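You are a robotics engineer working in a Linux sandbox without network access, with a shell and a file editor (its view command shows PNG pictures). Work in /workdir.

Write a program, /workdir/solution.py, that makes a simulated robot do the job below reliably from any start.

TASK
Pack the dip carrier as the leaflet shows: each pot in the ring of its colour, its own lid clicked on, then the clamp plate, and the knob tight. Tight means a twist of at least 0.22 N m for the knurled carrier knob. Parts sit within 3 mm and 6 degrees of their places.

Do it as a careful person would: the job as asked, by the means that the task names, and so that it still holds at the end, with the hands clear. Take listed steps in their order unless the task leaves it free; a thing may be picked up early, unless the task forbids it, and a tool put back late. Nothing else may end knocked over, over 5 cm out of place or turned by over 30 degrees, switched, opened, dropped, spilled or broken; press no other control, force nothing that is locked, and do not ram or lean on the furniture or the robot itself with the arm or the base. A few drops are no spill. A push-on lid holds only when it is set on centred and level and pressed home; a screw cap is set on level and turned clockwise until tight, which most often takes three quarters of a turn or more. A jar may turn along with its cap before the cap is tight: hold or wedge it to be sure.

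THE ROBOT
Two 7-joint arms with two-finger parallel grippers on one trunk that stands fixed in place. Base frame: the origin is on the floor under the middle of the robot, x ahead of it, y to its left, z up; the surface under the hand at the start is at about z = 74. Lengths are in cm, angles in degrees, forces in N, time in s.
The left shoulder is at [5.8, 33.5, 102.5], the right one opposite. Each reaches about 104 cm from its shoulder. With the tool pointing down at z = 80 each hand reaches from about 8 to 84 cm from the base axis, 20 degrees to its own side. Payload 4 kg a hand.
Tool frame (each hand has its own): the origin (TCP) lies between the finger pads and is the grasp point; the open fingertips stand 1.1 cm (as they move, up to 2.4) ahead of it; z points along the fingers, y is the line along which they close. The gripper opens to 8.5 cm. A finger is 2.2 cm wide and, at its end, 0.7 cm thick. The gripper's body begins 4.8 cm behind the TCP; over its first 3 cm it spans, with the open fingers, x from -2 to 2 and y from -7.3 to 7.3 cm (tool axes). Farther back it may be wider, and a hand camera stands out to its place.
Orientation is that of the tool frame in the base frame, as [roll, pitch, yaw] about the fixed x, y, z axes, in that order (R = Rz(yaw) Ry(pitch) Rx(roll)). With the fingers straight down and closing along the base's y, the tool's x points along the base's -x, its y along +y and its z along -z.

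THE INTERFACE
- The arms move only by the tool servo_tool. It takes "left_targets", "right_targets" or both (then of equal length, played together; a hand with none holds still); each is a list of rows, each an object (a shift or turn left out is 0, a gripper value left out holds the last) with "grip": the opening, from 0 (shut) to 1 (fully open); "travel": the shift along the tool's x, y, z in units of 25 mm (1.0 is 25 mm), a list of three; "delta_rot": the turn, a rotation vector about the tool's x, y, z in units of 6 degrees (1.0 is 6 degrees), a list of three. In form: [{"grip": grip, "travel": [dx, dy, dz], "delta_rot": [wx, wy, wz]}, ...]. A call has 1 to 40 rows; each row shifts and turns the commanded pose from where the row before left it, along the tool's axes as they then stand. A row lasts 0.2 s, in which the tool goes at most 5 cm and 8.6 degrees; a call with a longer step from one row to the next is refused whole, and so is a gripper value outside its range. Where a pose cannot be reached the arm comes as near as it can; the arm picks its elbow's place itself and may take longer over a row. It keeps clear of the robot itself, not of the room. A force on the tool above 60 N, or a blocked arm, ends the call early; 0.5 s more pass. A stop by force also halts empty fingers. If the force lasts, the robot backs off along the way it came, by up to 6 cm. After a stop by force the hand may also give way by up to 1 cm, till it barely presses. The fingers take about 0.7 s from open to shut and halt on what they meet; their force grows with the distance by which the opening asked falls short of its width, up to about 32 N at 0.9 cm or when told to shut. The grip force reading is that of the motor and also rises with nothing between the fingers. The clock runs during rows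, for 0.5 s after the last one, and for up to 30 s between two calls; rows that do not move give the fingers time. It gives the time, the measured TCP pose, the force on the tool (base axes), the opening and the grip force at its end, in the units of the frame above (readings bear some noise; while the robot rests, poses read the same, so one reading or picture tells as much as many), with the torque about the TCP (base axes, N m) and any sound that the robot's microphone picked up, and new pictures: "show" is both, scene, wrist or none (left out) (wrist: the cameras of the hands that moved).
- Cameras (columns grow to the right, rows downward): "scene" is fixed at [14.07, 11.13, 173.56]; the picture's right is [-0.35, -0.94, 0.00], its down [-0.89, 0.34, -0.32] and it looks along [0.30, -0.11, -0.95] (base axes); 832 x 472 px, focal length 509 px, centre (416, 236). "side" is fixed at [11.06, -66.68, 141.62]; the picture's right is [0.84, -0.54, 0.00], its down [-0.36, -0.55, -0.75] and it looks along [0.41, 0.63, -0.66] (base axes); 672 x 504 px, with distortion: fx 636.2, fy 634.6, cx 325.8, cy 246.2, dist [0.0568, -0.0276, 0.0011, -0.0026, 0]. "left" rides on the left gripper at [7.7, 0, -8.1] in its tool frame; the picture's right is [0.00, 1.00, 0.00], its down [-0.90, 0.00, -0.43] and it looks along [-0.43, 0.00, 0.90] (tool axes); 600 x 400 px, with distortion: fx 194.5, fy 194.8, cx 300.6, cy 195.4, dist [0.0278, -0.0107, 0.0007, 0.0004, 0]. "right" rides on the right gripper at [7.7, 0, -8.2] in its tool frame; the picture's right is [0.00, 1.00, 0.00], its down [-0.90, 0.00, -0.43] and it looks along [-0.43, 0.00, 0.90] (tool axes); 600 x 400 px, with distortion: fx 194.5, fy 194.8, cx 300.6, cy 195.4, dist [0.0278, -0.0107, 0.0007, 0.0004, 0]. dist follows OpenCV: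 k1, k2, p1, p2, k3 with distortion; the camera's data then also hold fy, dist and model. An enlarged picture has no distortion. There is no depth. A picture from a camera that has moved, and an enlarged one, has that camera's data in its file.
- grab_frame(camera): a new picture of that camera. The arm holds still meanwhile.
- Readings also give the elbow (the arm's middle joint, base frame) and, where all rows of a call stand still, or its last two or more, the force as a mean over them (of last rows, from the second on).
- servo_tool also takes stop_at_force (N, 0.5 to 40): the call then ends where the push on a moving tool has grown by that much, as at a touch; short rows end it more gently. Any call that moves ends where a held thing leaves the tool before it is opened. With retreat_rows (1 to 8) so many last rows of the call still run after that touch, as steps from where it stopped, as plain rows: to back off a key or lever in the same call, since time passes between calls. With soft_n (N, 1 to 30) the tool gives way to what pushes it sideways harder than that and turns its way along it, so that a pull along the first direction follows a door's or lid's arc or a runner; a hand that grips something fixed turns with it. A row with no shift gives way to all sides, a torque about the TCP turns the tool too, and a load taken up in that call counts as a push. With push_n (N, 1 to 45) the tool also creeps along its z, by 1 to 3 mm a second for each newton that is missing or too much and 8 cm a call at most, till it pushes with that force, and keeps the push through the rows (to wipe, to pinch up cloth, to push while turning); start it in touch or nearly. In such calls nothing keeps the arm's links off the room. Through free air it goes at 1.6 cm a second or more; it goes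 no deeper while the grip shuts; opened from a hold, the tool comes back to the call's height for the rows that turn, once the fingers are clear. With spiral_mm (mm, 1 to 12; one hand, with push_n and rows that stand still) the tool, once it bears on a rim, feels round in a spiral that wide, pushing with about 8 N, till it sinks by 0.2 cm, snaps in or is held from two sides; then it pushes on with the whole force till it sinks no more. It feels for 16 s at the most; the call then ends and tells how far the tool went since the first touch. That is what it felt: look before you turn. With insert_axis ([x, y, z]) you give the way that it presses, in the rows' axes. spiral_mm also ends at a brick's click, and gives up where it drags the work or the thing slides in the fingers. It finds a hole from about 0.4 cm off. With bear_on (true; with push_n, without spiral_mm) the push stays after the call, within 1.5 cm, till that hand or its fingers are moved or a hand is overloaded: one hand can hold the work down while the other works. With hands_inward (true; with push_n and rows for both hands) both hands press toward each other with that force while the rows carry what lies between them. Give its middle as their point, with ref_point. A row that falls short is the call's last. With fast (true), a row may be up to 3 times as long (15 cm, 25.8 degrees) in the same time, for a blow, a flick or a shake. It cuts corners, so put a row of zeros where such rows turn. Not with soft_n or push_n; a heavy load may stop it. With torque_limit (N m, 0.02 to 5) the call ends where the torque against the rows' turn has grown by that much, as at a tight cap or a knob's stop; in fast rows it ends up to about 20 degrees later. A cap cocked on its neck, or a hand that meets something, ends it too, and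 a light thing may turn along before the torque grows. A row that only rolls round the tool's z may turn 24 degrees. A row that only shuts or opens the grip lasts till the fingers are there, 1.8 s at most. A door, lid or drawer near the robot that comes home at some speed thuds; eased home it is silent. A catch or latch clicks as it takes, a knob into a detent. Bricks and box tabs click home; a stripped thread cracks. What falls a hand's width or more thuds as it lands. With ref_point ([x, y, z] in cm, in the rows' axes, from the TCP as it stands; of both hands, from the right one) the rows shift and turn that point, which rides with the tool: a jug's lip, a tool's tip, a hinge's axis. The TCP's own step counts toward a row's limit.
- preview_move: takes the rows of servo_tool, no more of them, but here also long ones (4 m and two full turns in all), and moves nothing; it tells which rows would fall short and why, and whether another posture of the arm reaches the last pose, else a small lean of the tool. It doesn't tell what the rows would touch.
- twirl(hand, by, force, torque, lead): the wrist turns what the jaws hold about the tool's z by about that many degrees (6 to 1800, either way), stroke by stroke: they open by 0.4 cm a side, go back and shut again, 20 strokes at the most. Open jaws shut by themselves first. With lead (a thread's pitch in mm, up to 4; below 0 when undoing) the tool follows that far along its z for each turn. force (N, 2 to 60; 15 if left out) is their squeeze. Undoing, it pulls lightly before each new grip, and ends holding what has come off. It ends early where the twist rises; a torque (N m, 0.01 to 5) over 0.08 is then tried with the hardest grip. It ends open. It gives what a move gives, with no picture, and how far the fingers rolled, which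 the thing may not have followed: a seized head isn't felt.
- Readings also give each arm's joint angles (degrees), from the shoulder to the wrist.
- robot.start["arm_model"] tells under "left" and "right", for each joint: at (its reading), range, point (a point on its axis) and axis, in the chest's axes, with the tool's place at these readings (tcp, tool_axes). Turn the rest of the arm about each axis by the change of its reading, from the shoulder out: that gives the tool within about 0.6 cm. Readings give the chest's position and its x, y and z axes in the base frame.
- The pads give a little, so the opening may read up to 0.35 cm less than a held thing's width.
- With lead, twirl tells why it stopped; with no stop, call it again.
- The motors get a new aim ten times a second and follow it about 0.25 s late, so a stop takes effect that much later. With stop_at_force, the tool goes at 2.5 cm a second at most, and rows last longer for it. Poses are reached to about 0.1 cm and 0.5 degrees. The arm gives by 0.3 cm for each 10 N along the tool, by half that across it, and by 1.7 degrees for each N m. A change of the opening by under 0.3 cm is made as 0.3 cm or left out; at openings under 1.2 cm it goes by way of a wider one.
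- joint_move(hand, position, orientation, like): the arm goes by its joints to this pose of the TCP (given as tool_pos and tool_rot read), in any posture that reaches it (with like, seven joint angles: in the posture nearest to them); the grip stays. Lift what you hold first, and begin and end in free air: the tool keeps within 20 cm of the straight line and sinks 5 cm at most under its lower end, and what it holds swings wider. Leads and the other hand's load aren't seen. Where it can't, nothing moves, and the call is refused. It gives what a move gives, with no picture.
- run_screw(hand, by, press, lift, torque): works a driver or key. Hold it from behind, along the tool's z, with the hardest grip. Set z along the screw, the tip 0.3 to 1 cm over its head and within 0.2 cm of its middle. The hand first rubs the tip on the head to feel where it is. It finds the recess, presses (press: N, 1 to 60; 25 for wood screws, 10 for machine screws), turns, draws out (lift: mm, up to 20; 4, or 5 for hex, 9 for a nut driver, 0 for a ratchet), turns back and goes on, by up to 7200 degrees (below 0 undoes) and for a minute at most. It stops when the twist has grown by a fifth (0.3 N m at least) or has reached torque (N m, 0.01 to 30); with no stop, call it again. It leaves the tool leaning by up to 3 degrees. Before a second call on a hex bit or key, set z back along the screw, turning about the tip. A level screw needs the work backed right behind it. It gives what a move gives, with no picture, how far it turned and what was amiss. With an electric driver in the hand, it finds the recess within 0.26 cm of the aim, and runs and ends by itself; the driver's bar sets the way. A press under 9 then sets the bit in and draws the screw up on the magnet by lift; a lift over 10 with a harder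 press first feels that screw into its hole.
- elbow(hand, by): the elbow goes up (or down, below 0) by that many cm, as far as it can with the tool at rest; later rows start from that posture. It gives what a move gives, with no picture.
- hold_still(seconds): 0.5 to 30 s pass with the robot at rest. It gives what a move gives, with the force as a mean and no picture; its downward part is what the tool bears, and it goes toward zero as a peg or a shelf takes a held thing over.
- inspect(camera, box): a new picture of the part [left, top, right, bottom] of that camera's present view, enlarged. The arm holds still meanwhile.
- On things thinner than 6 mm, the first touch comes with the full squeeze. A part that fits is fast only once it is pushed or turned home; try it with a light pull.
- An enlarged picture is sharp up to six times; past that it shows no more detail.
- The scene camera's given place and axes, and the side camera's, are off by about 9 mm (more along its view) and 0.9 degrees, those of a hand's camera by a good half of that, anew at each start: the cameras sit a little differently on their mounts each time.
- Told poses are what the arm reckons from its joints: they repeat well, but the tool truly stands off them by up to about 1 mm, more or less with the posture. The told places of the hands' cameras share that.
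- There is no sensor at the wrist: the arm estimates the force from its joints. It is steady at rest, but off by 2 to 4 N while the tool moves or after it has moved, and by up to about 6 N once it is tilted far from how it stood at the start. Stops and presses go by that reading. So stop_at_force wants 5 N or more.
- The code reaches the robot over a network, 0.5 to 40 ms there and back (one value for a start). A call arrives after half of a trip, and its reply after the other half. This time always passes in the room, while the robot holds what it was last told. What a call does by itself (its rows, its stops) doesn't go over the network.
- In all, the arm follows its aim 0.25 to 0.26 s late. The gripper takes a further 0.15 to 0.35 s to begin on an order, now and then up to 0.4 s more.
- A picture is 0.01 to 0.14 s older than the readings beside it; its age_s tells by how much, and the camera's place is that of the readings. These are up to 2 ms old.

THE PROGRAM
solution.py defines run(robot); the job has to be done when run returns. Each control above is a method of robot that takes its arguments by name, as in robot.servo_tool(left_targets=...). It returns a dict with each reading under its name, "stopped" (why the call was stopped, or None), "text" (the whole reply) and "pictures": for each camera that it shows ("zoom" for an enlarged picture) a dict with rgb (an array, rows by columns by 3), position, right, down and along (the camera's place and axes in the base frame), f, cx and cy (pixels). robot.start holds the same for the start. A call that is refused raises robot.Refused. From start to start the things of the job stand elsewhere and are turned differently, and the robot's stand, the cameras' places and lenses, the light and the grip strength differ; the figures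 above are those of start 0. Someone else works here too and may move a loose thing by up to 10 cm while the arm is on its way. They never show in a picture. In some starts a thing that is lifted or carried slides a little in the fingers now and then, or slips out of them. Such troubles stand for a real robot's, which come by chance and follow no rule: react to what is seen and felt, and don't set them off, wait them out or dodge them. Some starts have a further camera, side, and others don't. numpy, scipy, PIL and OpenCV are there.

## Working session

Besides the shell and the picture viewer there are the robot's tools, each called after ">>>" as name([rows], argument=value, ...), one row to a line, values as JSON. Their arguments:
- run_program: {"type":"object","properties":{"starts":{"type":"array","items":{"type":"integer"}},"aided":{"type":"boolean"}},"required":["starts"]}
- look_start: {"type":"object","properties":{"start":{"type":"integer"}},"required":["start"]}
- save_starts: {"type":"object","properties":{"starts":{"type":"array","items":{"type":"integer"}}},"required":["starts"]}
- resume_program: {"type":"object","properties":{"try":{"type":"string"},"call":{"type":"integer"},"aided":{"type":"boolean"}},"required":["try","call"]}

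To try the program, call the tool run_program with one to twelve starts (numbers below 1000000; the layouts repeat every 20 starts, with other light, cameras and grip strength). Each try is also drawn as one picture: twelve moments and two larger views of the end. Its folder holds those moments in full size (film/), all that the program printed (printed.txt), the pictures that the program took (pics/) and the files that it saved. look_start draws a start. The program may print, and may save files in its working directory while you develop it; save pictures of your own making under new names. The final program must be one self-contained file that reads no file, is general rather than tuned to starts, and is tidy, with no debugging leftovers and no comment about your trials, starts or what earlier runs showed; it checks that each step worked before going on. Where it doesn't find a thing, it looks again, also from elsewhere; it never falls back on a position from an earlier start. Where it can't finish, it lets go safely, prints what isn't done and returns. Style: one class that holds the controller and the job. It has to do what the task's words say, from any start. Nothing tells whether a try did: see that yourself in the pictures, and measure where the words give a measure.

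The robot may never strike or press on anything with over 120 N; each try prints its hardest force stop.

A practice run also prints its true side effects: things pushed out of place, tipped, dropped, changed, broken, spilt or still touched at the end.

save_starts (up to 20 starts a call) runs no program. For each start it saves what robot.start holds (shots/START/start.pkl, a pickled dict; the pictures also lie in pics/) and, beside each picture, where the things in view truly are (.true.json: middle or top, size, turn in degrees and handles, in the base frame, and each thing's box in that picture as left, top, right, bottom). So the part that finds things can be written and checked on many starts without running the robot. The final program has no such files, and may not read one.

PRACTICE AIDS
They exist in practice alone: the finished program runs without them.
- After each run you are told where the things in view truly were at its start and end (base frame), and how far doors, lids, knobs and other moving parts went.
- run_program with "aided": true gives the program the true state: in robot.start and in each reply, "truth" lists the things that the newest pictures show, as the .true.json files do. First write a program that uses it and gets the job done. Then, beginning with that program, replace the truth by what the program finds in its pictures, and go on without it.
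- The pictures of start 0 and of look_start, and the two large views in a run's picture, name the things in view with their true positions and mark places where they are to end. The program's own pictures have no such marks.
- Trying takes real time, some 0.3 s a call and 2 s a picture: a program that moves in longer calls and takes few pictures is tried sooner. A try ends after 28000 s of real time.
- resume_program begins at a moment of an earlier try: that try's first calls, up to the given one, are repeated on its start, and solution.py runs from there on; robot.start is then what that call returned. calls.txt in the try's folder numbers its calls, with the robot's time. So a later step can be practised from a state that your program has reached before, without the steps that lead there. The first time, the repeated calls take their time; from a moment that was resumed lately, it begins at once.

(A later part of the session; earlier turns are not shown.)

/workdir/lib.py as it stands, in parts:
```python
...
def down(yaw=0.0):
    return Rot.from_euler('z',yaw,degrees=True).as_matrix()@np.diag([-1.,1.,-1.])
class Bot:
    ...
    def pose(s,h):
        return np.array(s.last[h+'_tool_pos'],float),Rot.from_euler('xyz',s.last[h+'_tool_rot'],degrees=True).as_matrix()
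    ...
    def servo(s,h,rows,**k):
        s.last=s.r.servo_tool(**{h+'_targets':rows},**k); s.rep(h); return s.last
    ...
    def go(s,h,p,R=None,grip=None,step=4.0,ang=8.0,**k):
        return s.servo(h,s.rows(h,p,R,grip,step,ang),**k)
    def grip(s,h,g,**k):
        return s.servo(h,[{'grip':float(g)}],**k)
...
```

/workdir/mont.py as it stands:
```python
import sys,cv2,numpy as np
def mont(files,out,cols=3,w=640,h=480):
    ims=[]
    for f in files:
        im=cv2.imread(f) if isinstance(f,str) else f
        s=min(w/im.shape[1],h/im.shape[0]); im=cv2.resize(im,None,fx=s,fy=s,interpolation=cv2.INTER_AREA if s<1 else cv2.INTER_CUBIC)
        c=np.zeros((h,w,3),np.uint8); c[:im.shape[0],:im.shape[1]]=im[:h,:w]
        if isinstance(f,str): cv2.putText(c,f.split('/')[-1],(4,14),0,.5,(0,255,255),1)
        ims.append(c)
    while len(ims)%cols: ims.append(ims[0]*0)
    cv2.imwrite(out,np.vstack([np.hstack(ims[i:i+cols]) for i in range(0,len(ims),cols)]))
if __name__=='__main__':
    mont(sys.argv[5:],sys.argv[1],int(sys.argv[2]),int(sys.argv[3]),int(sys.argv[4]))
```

View /workdir/v/a.png

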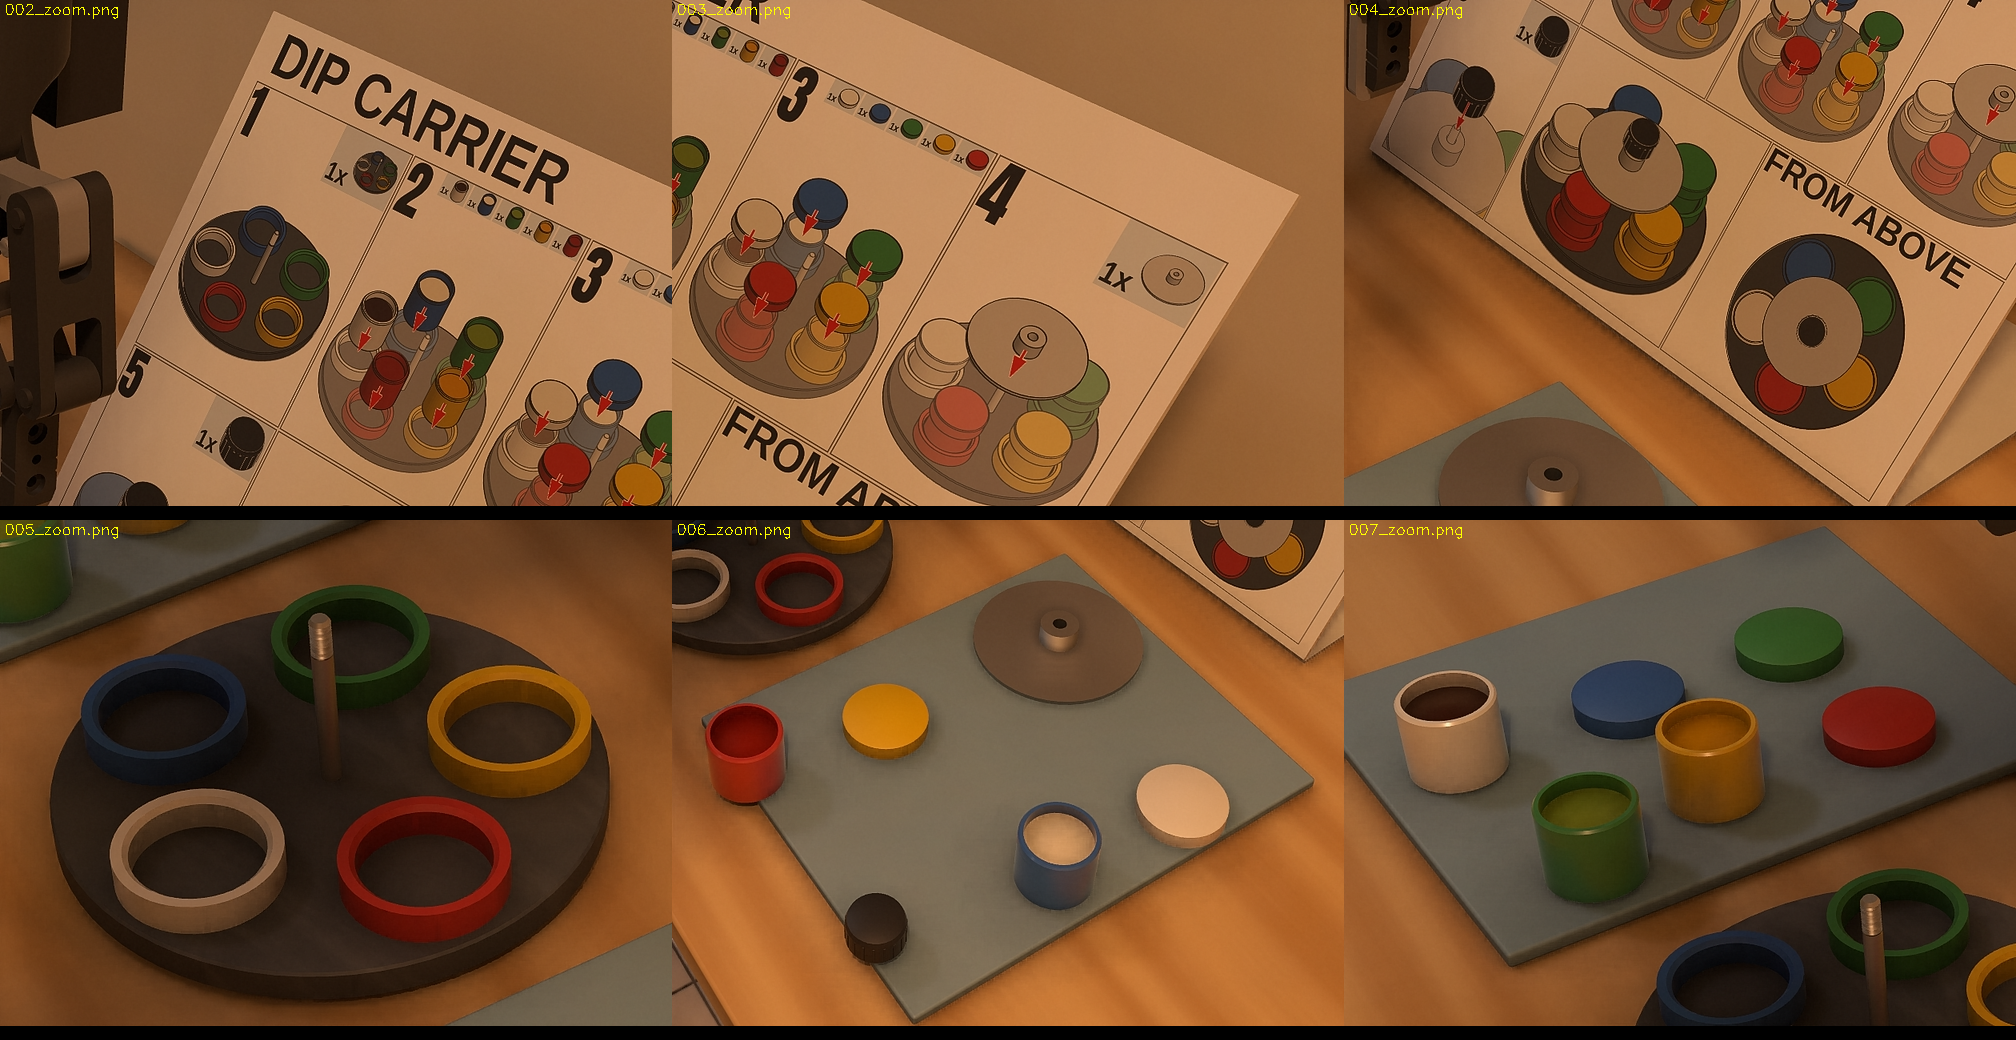

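View /workdir/v/b.png

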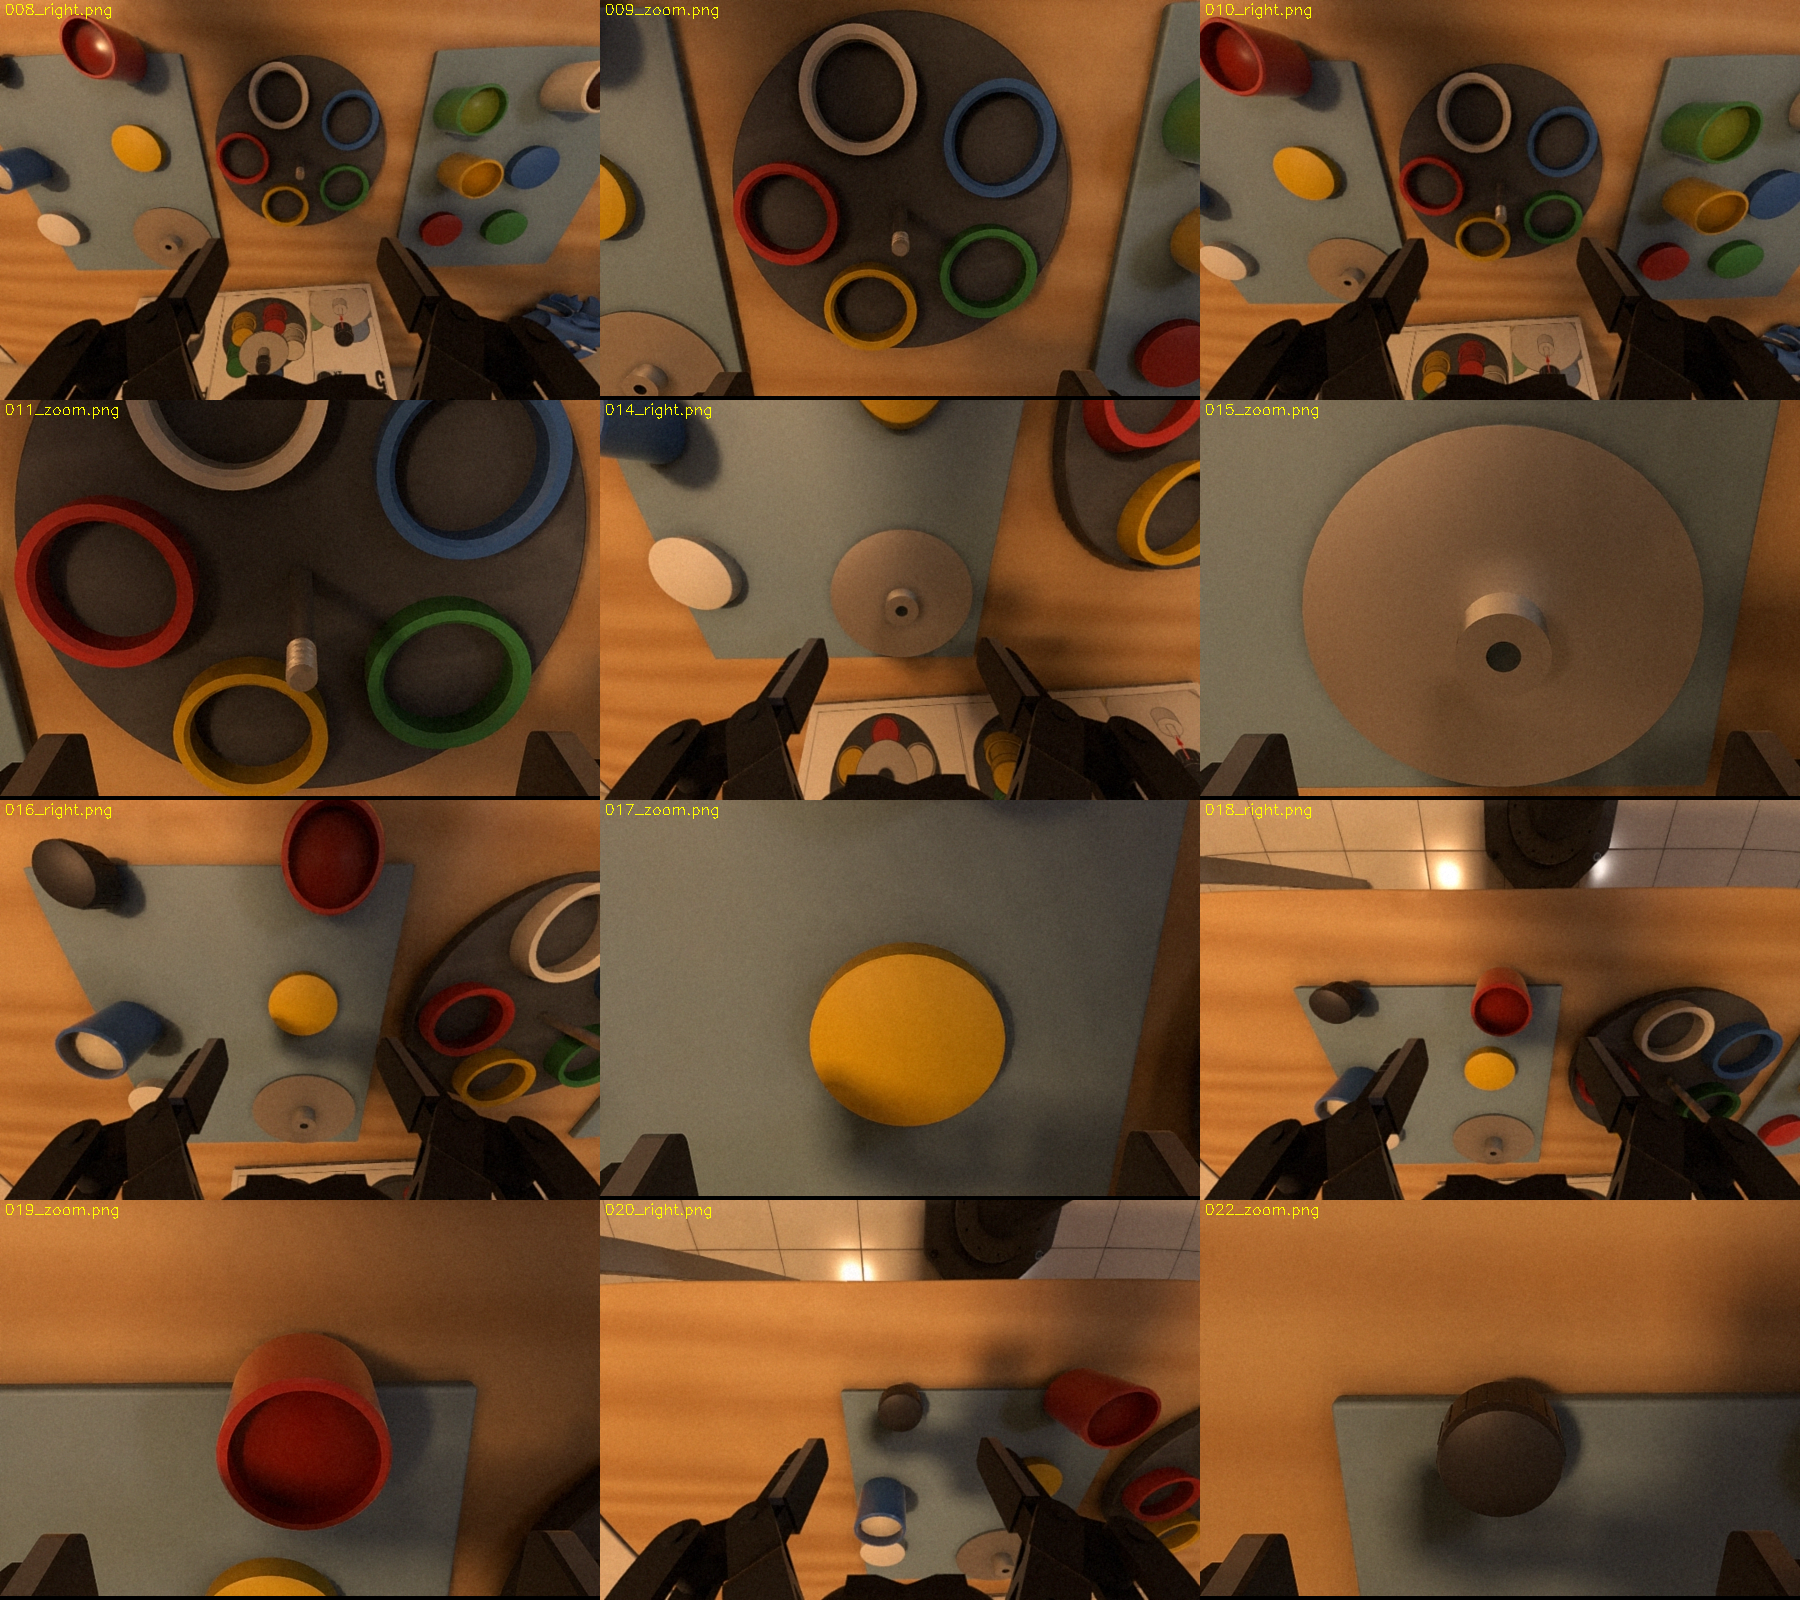

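```bash
cd /workdir; cat >> lib.py <<'EOF'
    def aim(s,h,target,radius,tag=''):
        """zoom on a ball"""
        p,R=s.pose(h)
        c=p+R@np.array([7.7,0,-8.15]); Rc=R@np.array([[0,1,0],[-.9,0,-.43],[-.43,0,.9]]).T
        q=Rc.T@(np.array(target)-c); u=300.6+194.5*q[0]/q[2]; v=195.4+194.5*q[1]/q[2]
        r=194.5*radius/q[2]*np.linalg.norm(q)/q[2]
        box=[max(0,u-1.5*r),max(0,v-r),min(600,u+1.5*r),min(400,v+r)]
        rep=s.r.inspect(camera=h,box=[int(b) for b in box])
        pic=dict(rep['pictures']['zoom']); pic['tool']=(p,R); pic['hand']=h; pic['tag']=tag; pic['width']=s.last[h+'_gripper_width']
        s.n+=1; pickle.dump(pic,open(f'pic{s.n:03d}_{tag}.pkl','wb'))
        return pic
def tilt(yaw,pitch):
    return down(yaw)@Rot.from_euler('y',pitch,degrees=True).as_matrix()
EOF
cat > t2.py <<'EOF'
def run(robot):
    b=Bot(robot)
    C=np.array([43.4,.9,76.])
    def view(h,T,yaw,pitch,dist,rad,tag):
        R=tilt(yaw,pitch)
        cam=np.array(T)-dist*(R@np.array([-.43,0,.9]))
        b.go(h,cam-R@np.array([7.7,0,-8.15]),R)
        b.aim(h,T,rad,tag)
    b.go('left',[45,38,100],down(0))
    for yaw,pitch,dist in [(0,20,24),(0,0,30),(0,-15,28),(50,0,26),(100,20,24),(150,0,26),(100,-10,28),(20,10,34),(-50,0,26),(-50,20,24)]:
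        view('right',C,yaw,pitch,dist,11.5,'carrier')
    print(robot.inspect(camera='right',box=[0,0,600,400]).keys())
    b.go('right',[43,-18,95],down(0))
    for tag,T,rad in [('plate',[56.6,-18.5,75.6],7),('lid',[42.5,-18.6,75.5],4),('pot',[44.6,-33.4,77],4.5),('knob',[33.6,-31.5,76],3)]:
        for yaw,pitch,dist in [(0,15,21),(0,-15,21),(80,-5,21),(-45,0,21)]:
            view('right',T,yaw,pitch,dist,rad,tag)
    b.go('right',[43,-18,95],down(0))
    for i in range(3):
        b.servo('right',[{'travel':[0,0,0]}])
    for i in range(5):
        b.servo('right',[{'travel':[0.02,0,0]}])
    for i in range(5):
        b.servo('right',[{'travel':[-0.02,0,0]}])
    b.last=robot.hold_still(seconds=2); b.rep('right')
    for i in range(4):
        b.go('right',[43,-18,95],down(0))
    b.go('right',[45,-18,90],down(45))
    for g in (1,.75,.65,.55,.4,.25,0):
        b.grip('right',g)
        r=robot.inspect(camera='side',box=[250,50,560,400]); pickle.dump((r['pictures']['zoom'],b.pose('right'),b.last['right_gripper_width']),open(f'side{g}.pkl','wb'))
EOF
cat lib.py t2.py > solution.py
```

```text
(no output)
```

>>> run_program(starts=[0])

```text
start 0: the program ran to its end; ended at 88 s after 89 calls; force stops 0; side effects: none; picture: runs/003_start0/film.png
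truly, at the start (base frame, cm): slate dip carrier middle [43.4, 0.9, 78.5], turned 1.0 degrees; red dip pot middle [33.2, -17.3, 76.8], turned 67.0 degrees; yellow dip pot middle [45.4, 21.1, 76.8], turned 92.0 degrees; green dip pot middle [38.3, 18.6, 76.8], turned 64.0 degrees; blue dip pot middle [44.6, -33.4, 76.8], turned -136.0 degrees; white dip pot middle [36.1, 29.8, 76.8], turned 92.0 degrees; clamp plate middle [56.6, -18.5, 75.6], turned 90.0 degrees; red dip lid middle [54.4, 21.5, 75.3], turned 92.0 degrees; yellow dip lid middle [42.5, -18.6, 75.3], turned -17.0 degrees; green dip lid middle [54.1, 30.5, 75.3], turned 92.0 degrees; blue dip lid middle [45.1, 30.1, 75.3], turned 92.0 degrees; white dip lid middle [54.0, -33.8, 75.3], turned 31.0 degrees; knurled carrier knob middle [33.6, -31.5, 76.0], turned 54.0 degrees; dip pot board middle [47.2, 28.2, 74.4], turned -88.0 degrees; dip lid board middle [47.8, -24.0, 74.4], turned -90.0 degrees; dip carrier leaflet middle [77.8, -6.9, 87.3], turned -85.0 degrees
truly, at the end (base frame, cm): slate dip carrier middle [43.4, 0.9, 78.5], turned 1.0 degrees; red dip pot middle [33.2, -17.3, 76.8], turned 67.0 degrees; yellow dip pot middle [45.4, 21.1, 76.8], turned 92.0 degrees; green dip pot middle [38.3, 18.6, 76.8], turned 64.0 degrees; blue dip pot middle [44.6, -33.4, 76.8], turned -136.0 degrees; white dip pot middle [36.1, 29.8, 76.8], turned 92.0 degrees; clamp plate middle [56.6, -18.5, 75.6], turned 90.0 degrees; red dip lid middle [54.4, 21.5, 75.3], turned 92.0 degrees; yellow dip lid middle [42.5, -18.6, 75.3], turned -17.0 degrees; green dip lid middle [54.1, 30.5, 75.3], turned 92.0 degrees; blue dip lid middle [45.1, 30.1, 75.3], turned 92.0 degrees; white dip lid middle [54.0, -33.8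, 75.3], turned 31.0 degrees; knurled carrier knob middle [33.6, -31.5, 76.0], turned 54.0 degrees; dip lid board middle [47.8, -24.0, 74.4], turned -90.0 degrees; dip pot board middle [47.2, 28.2, 74.4], turned -88.0 degrees; dip carrier leaflet middle [77.8, -6.9, 87.3], turned -85.0 degrees
9.8] F [-0.3, -2.3, 0.0] M [0.2, -0.01, 0.0] w 8.53 0.1 stop None {"right joints allow a turn about the tool's z of": [330.0, -90.0]}
right t 74.9 [42.99, -18.02, 94.96] [-180.0, -0.1, 179.9] F [-0.2, -2.2, -0.1] M [0.21, -0.01, 0.01] w 8.53 0.1 stop None {}
right t 75.6 [42.98, -18.02, 94.96] [-180.0, -0.1, 179.9] F [-0.3, -2.3, 0.0] M [0.2, -0.01, 0.01] w 8.53 0.0 stop None {"right joints allow a turn about the tool's z of": [330.0, -90.0]}
right t 76.4 [43.02, -17.98, 95.07] [-179.9, 0.2, -179.8] F [0.7, -2.3, 0.2] M [0.28, 0.09, 0.13] w 8.53 0.1 stop None {"right joints allow a turn about the tool's z of": [330.0, -90.0]}
right t 77.1 [42.93, -17.96, 94.95] [-179.9, 0.2, -179.9] F [0.2, -1.8, 0.8] M [0.17, 0.15, 0.14] w 8.53 0.0 stop None {"right joints allow a turn about the tool's z of": [330.0, -90.0]}
right t 77.8 [43.02, -17.98, 95.03] [179.6, -0.1, 179.8] F [-0.1, -1.6, 0.4] M [0.21, 0.11, 0.09] w 8.53 0.0 stop None {"right joints allow a turn about the tool's z of": [330.0, -90.0]}
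right t 79.7 [45.02, -17.97, 89.99] [-180.0, 0.0, -134.8] F [0.5, -0.8, 0.1] M [0.16, 0.1, 0.13] w 8.53 0.0 stop None {"right joints allow a turn about the tool's z of": [360.0, -40.0]}
right t 80.5 [45.03, -18.0, 90.0] [-179.9, 0.0, -135.0] F [0.4, -0.8, 0.0] M [0.15, 0.07, 0.13] w 8.53 0.2 stop None {"right joints allow a turn about the tool's z of": [360.0, -40.0]}
right t 81.7 [45.03, -17.99, 90.01] [-179.9, 0.0, -135.0] F [0.4, -0.7, 0.1] M [0.15, 0.09, 0.13] w 6.45 0.0 stop None {"right joints allow a turn about the tool's z of": [360.0, -40.0]}
right t 82.9 [45.03, -17.99, 90.01] [-179.9, 0.0, -135.0] F [0.5, -0.8, 0.0] M [0.17, 0.08, 0.13] w 5.53 0.2 stop None {"right joints allow a turn about the tool's z of": [360.0, -40.0]}
right t 84.0 [45.03, -17.99, 90.01] [-179.9, 0.0, -135.0] F [0.4, -0.8, 0.1] M [0.16, 0.08, 0.13] w 4.72 0.1 stop None {"right joints allow a turn about the tool's z of": [360.0, -40.0]}
right t 85.2 [45.03, -17.99, 90.01] [-179.9, 0.0, -135.0] F [0.5, -0.8, 0.1] M [0.16, 0.1, 0.13] w 3.45 0.1 stop None {"right joints allow a turn about the tool's z of": [360.0, -40.0]}
right t 86.4 [45.03, -17.99, 90.01] [-179.9, 0.0, -135.0] F [0.5, -0.8, 0.1] M [0.17, 0.08, 0.13] w 2.12 0.1 stop None {"right joints allow a turn about the tool's z of": [360.0, -40.0]}
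right t 87.6 [45.03, -17.99, 90.01] [-179.9, 0.0, -135.0] F [0.4, -0.8, 0.1] M [0.16, 0.07, 0.13] w 0.0 23.4 stop None {"right joints allow a turn about the tool's z of": [360.0, -40.0]}
```

```bash
cd /workdir; R=runs/003_start0; cut -c1-125 $R/printed.txt | sed -n 2,48p; ls $R; python3 - <<'EOF'
import pickle,glob,cv2,sys
from mont import mont
fs=sorted(glob.glob('runs/003_start0/**/pic0*.pkl',recursive=True))
ims=[pickle.load(open(f,'rb'))['rgb'][...,::-1].copy() for f in fs]
mont(ims,'v/a.png',6,330,220)
fs=sorted(glob.glob('runs/003_start0/**/side*.pkl',recursive=True))
mont([pickle.load(open(f,'rb'))[0]['rgb'][...,::-1].copy() for f in fs],'v/b.png',4,450,504)
EOF
```

```text
right t 4.1 [45.59, 0.73, 89.6] [179.8, -20.0, -180.0] F [-1.4, 1.0, 1.1] M [-0.26, -0.21, 0.0] w 8.53 0.0 stop None {"right 
right t 6.0 [38.2, 1.08, 94.77] [-179.8, -0.2, -179.9] F [0.3, -1.8, 0.7] M [0.2, 0.05, 0.06] w 8.53 0.1 stop None {"right jo
right t 7.2 [34.75, 0.9, 91.29] [-179.9, 15.0, 179.8] F [0.6, -0.1, -0.3] M [-0.01, 0.13, 0.1] w 8.53 0.1 stop None {"right j
right t 9.2 [41.18, -1.81, 91.27] [179.9, 0.3, -129.9] F [1.4, -0.8, -0.8] M [-0.08, 0.31, 0.04] w 8.53 0.0 stop None {"right
right t 11.2 [42.57, 2.08, 89.81] [-178.6, -16.2, -89.8] F [0.4, -0.2, 0.4] M [0.04, 0.21, 0.08] w 8.53 0.0 stop None {'right
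right t 12.0 [42.51, 2.04, 89.8] [-178.5, -16.3, -89.3] F [0.6, -0.1, 0.4] M [0.01, 0.13, 0.11] w 8.53 0.1 stop None {'right 
right t 13.0 [43.12, -1.07, 90.64] [-179.1, -6.4, -86.0] F [-0.1, -1.5, 0.3] M [0.28, 0.1, 0.11] w 8.53 0.0 stop None {'right
right t 15.7 [40.72, -0.09, 99.29] [179.8, -10.2, -160.1] F [0.1, 0.0, 1.2] M [0.03, 0.05, -0.05] w 8.53 0.0 stop None {"righ
right t 18.1 [41.1, 3.53, 91.3] [179.9, 0.3, 129.8] F [-0.6, -0.3, 0.6] M [0.11, -0.02, -0.01] w 8.53 0.1 stop None {"right j
right t 19.2 [44.78, -0.67, 89.49] [-179.7, -20.3, 130.2] F [-0.3, 0.3, 0.0] M [-0.15, -0.08, -0.04] w 8.53 0.0 stop None {"r
dict_keys(['stopped', 'text', '0.94 times; it has an f, cx and cy of its own', 'pictures'])
right t 21.3 [43.0, -18.0, 95.02] [179.9, 0.5, -179.9] F [-2.0, 0.4, 1.1] M [-0.15, -0.34, -0.04] w 8.53 0.0 stop None {"righ
right t 23.0 [58.07, -18.57, 86.21] [179.9, -15.6, 179.9] F [-1.3, 0.4, -0.2] M [-0.16, -0.26, 0.15] w 8.53 0.2 stop None {"r
right t 24.4 [52.58, -18.55, 85.57] [-179.8, 15.5, 179.8] F [0.9, -2.3, 0.2] M [0.14, 0.29, 0.12] w 8.53 0.0 stop None {"righ
right t 27.6 [55.51, -20.28, 86.14] [-178.7, 6.7, -114.0] F [-0.2, 0.1, 0.2] M [-0.03, 0.12, -0.01] w 8.53 0.1 stop None {'ri
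right t 31.2 [55.71, -17.56, 86.32] [179.9, -0.1, 134.8] F [-1.2, -0.9, -0.4] M [0.11, -0.19, -0.03] w 8.53 0.0 stop None {"r
right t 33.0 [43.94, -18.6, 86.28] [-179.8, -15.3, 179.9] F [0.8, -1.2, -0.2] M [0.09, 0.16, 0.04] w 8.53 0.1 stop None {"rig
right t 34.4 [38.41, -18.68, 85.49] [180.0, 15.4, -179.8] F [0.6, -1.5, -1.2] M [0.09, 0.24, 0.01] w 8.53 0.0 stop None {"rig
right t 37.1 [42.17, -20.85, 86.05] [179.6, 5.0, -99.7] F [0.2, -0.5, 0.7] M [-0.05, 0.13, -0.08] w 8.53 0.0 stop None {"righ
right t 40.9 [41.58, -17.61, 86.29] [-180.0, 0.1, 134.3] F [-1.0, -0.4, -0.6] M [0.04, 0.02, 0.04] w 8.53 0.1 stop None {"rig
right t 42.9 [46.14, -33.5, 87.64] [179.7, -15.3, -179.8] F [0.0, -0.5, -0.7] M [0.0, 0.13, 0.05] w 8.53 0.0 stop None {"righ
right t 44.3 [40.53, -33.29, 87.06] [-179.6, 15.2, -180.0] F [0.2, -0.7, -1.7] M [0.0, 0.11, 0.03] w 8.53 0.0 stop None {"rig
right t 47.3 [43.67, -35.19, 87.55] [-179.0, 6.4, -111.1] F [0.9, -0.9, 0.5] M [0.03, 0.18, 0.06] w 8.53 0.1 stop None {'righ
right t 50.9 [43.67, -32.43, 87.78] [-179.8, -0.2, 135.2] F [-0.5, -0.7, 1.1] M [0.07, 0.0, 0.07] w 8.53 0.0 stop None {"righ
right t 52.7 [35.09, -31.48, 86.66] [-179.8, -14.8, -180.0] F [0.1, -0.5, 0.2] M [0.11, 0.11, 0.03] w 8.53 0.2 stop None {"ri
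right t 54.1 [30.33, -31.57, 86.16] [179.8, 10.4, 179.9] F [0.6, -0.8, 0.6] M [0.11, 0.25, 0.06] w 8.53 0.1 stop None {'right
right t 56.9 [33.21, -33.71, 86.59] [179.9, 5.0, -99.8] F [0.9, -1.5, 1.3] M [0.19, 0.2, -0.08] w 8.53 0.0 stop None {"right 
right t 60.8 [32.74, -30.61, 86.79] [-179.8, 0.0, 135.0] F [-0.5, -1.1, 0.7] M [0.08, 0.02, -0.03] w 8.53 0.1 stop None {"rig
right t 62.7 [42.94, -17.96, 95.0] [179.9, -0.2, 179.9] F [1.0, -3.0, -0.2] M [0.27, 0.34, -0.09] w 8.53 0.0 stop None {"righ
right t 63.5 [42.93, -17.99, 94.98] [-180.0, -0.1, 179.9] F [0.8, -2.9, -0.9] M [0.33, 0.36, -0.12] w 8.53 0.1 stop None {"ri
right t 64.2 [42.93, -17.99, 94.99] [-180.0, -0.1, 179.8] F [0.7, -2.9, -0.9] M [0.33, 0.34, -0.11] w 8.53 0.2 stop None {"ri
right t 64.9 [42.93, -17.99, 94.99] [-180.0, -0.1, 179.8] F [0.7, -2.9, -0.9] M [0.35, 0.34, -0.13] w 8.53 0.0 stop None {"ri
right t 65.7 [42.93, -17.99, 94.98] [-180.0, -0.1, 179.8] F [0.7, -2.9, -0.9] M [0.32, 0.35, -0.11] w 8.53 0.0 stop None {"ri
right t 66.4 [42.86, -17.96, 94.99] [-180.0, -0.1, 179.9] F [0.3, -2.7, -0.4] M [0.26, 0.22, 0.01] w 8.53 0.1 stop None {"rig
right t 67.2 [42.89, -17.98, 94.98] [179.9, -0.1, 179.9] F [0.2, -2.7, -0.3] M [0.26, 0.22, 0.0] w 8.53 0.0 stop None {"right
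right t 67.9 [42.75, -18.03, 94.98] [179.9, -0.1, 179.9] F [-0.1, -2.9, -0.4] M [0.34, 0.09, 0.03] w 8.53 0.0 stop None {"rig
right t 68.6 [42.75, -18.03, 94.98] [-180.0, -0.1, 179.9] F [-0.1, -2.9, -0.3] M [0.34, 0.09, 0.02] w 8.53 0.1 stop None {"ri
right t 69.4 [42.75, -18.02, 94.98] [-180.0, -0.1, 179.9] F [0.0, -2.8, -0.3] M [0.34, 0.1, 0.02] w 8.53 0.2 stop None {"righ
right t 70.1 [42.75, -18.03, 94.98] [-180.0, -0.1, 179.9] F [-0.1, -2.9, -0.4] M [0.34, 0.09, 0.03] w 8.53 0.0 stop None {"ri
right t 70.9 [42.88, -17.98, 94.97] [-180.0, -0.1, 179.9] F [-0.5, -2.7, -0.1] M [0.39, -0.06, -0.07] w 8.53 0.1 stop None {"
right t 71.6 [42.88, -17.98, 94.96] [-180.0, -0.1, 179.9] F [-0.5, -2.6, -0.2] M [0.36, -0.07, -0.06] w 8.53 0.1 stop None {"
right t 72.3 [42.99, -18.02, 94.96] [-180.0, -0.1, 179.8] F [-0.3, -2.3, 0.0] M [0.2, -0.01, 0.0] w 8.53 0.1 stop None {"righ
right t 74.9 [42.99, -18.02, 94.96] [-180.0, -0.1, 179.9] F [-0.2, -2.2, -0.1] M [0.21, -0.01, 0.01] w 8.53 0.1 stop None {}
right t 75.6 [42.98, -18.02, 94.96] [-180.0, -0.1, 179.9] F [-0.3, -2.3, 0.0] M [0.2, -0.01, 0.01] w 8.53 0.0 stop None {"rig
right t 76.4 [43.02, -17.98, 95.07] [-179.9, 0.2, -179.8] F [0.7, -2.3, 0.2] M [0.28, 0.09, 0.13] w 8.53 0.1 stop None {"righ
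right t 77.1 [42.93, -17.96, 94.95] [-179.9, 0.2, -179.9] F [0.2, -1.8, 0.8] M [0.17, 0.15, 0.14] w 8.53 0.0 stop None {"righ
right t 77.8 [43.02, -17.98, 95.03] [179.6, -0.1, 179.8] F [-0.1, -1.6, 0.4] M [0.21, 0.11, 0.09] w 8.53 0.0 stop None {"righ
calls.txt
film
film.png
pic001_carrier.pkl
pic002_carrier.pkl
pic003_carrier.pkl
pic004_carrier.pkl
pic005_carrier.pkl
pic006_carrier.pkl
pic007_carrier.pkl
pic008_carrier.pkl
pic009_carrier.pkl
pic010_carrier.pkl
pic011_plate.pkl
pic012_plate.pkl
pic013_plate.pkl
pic014_plate.pkl
pic015_lid.pkl
pic016_lid.pkl
pic017_lid.pkl
pic018_lid.pkl
pic019_pot.pkl
pic020_pot.pkl
pic021_pot.pkl
pic022_pot.pkl
pic023_knob.pkl
pic024_knob.pkl
pic025_knob.pkl
pic026_knob.pkl
pics
printed.txt
side0.25.pkl
side0.4.pkl
side0.55.pkl
side0.65.pkl
side0.75.pkl
side0.pkl
side1.pkl
solution.py
```

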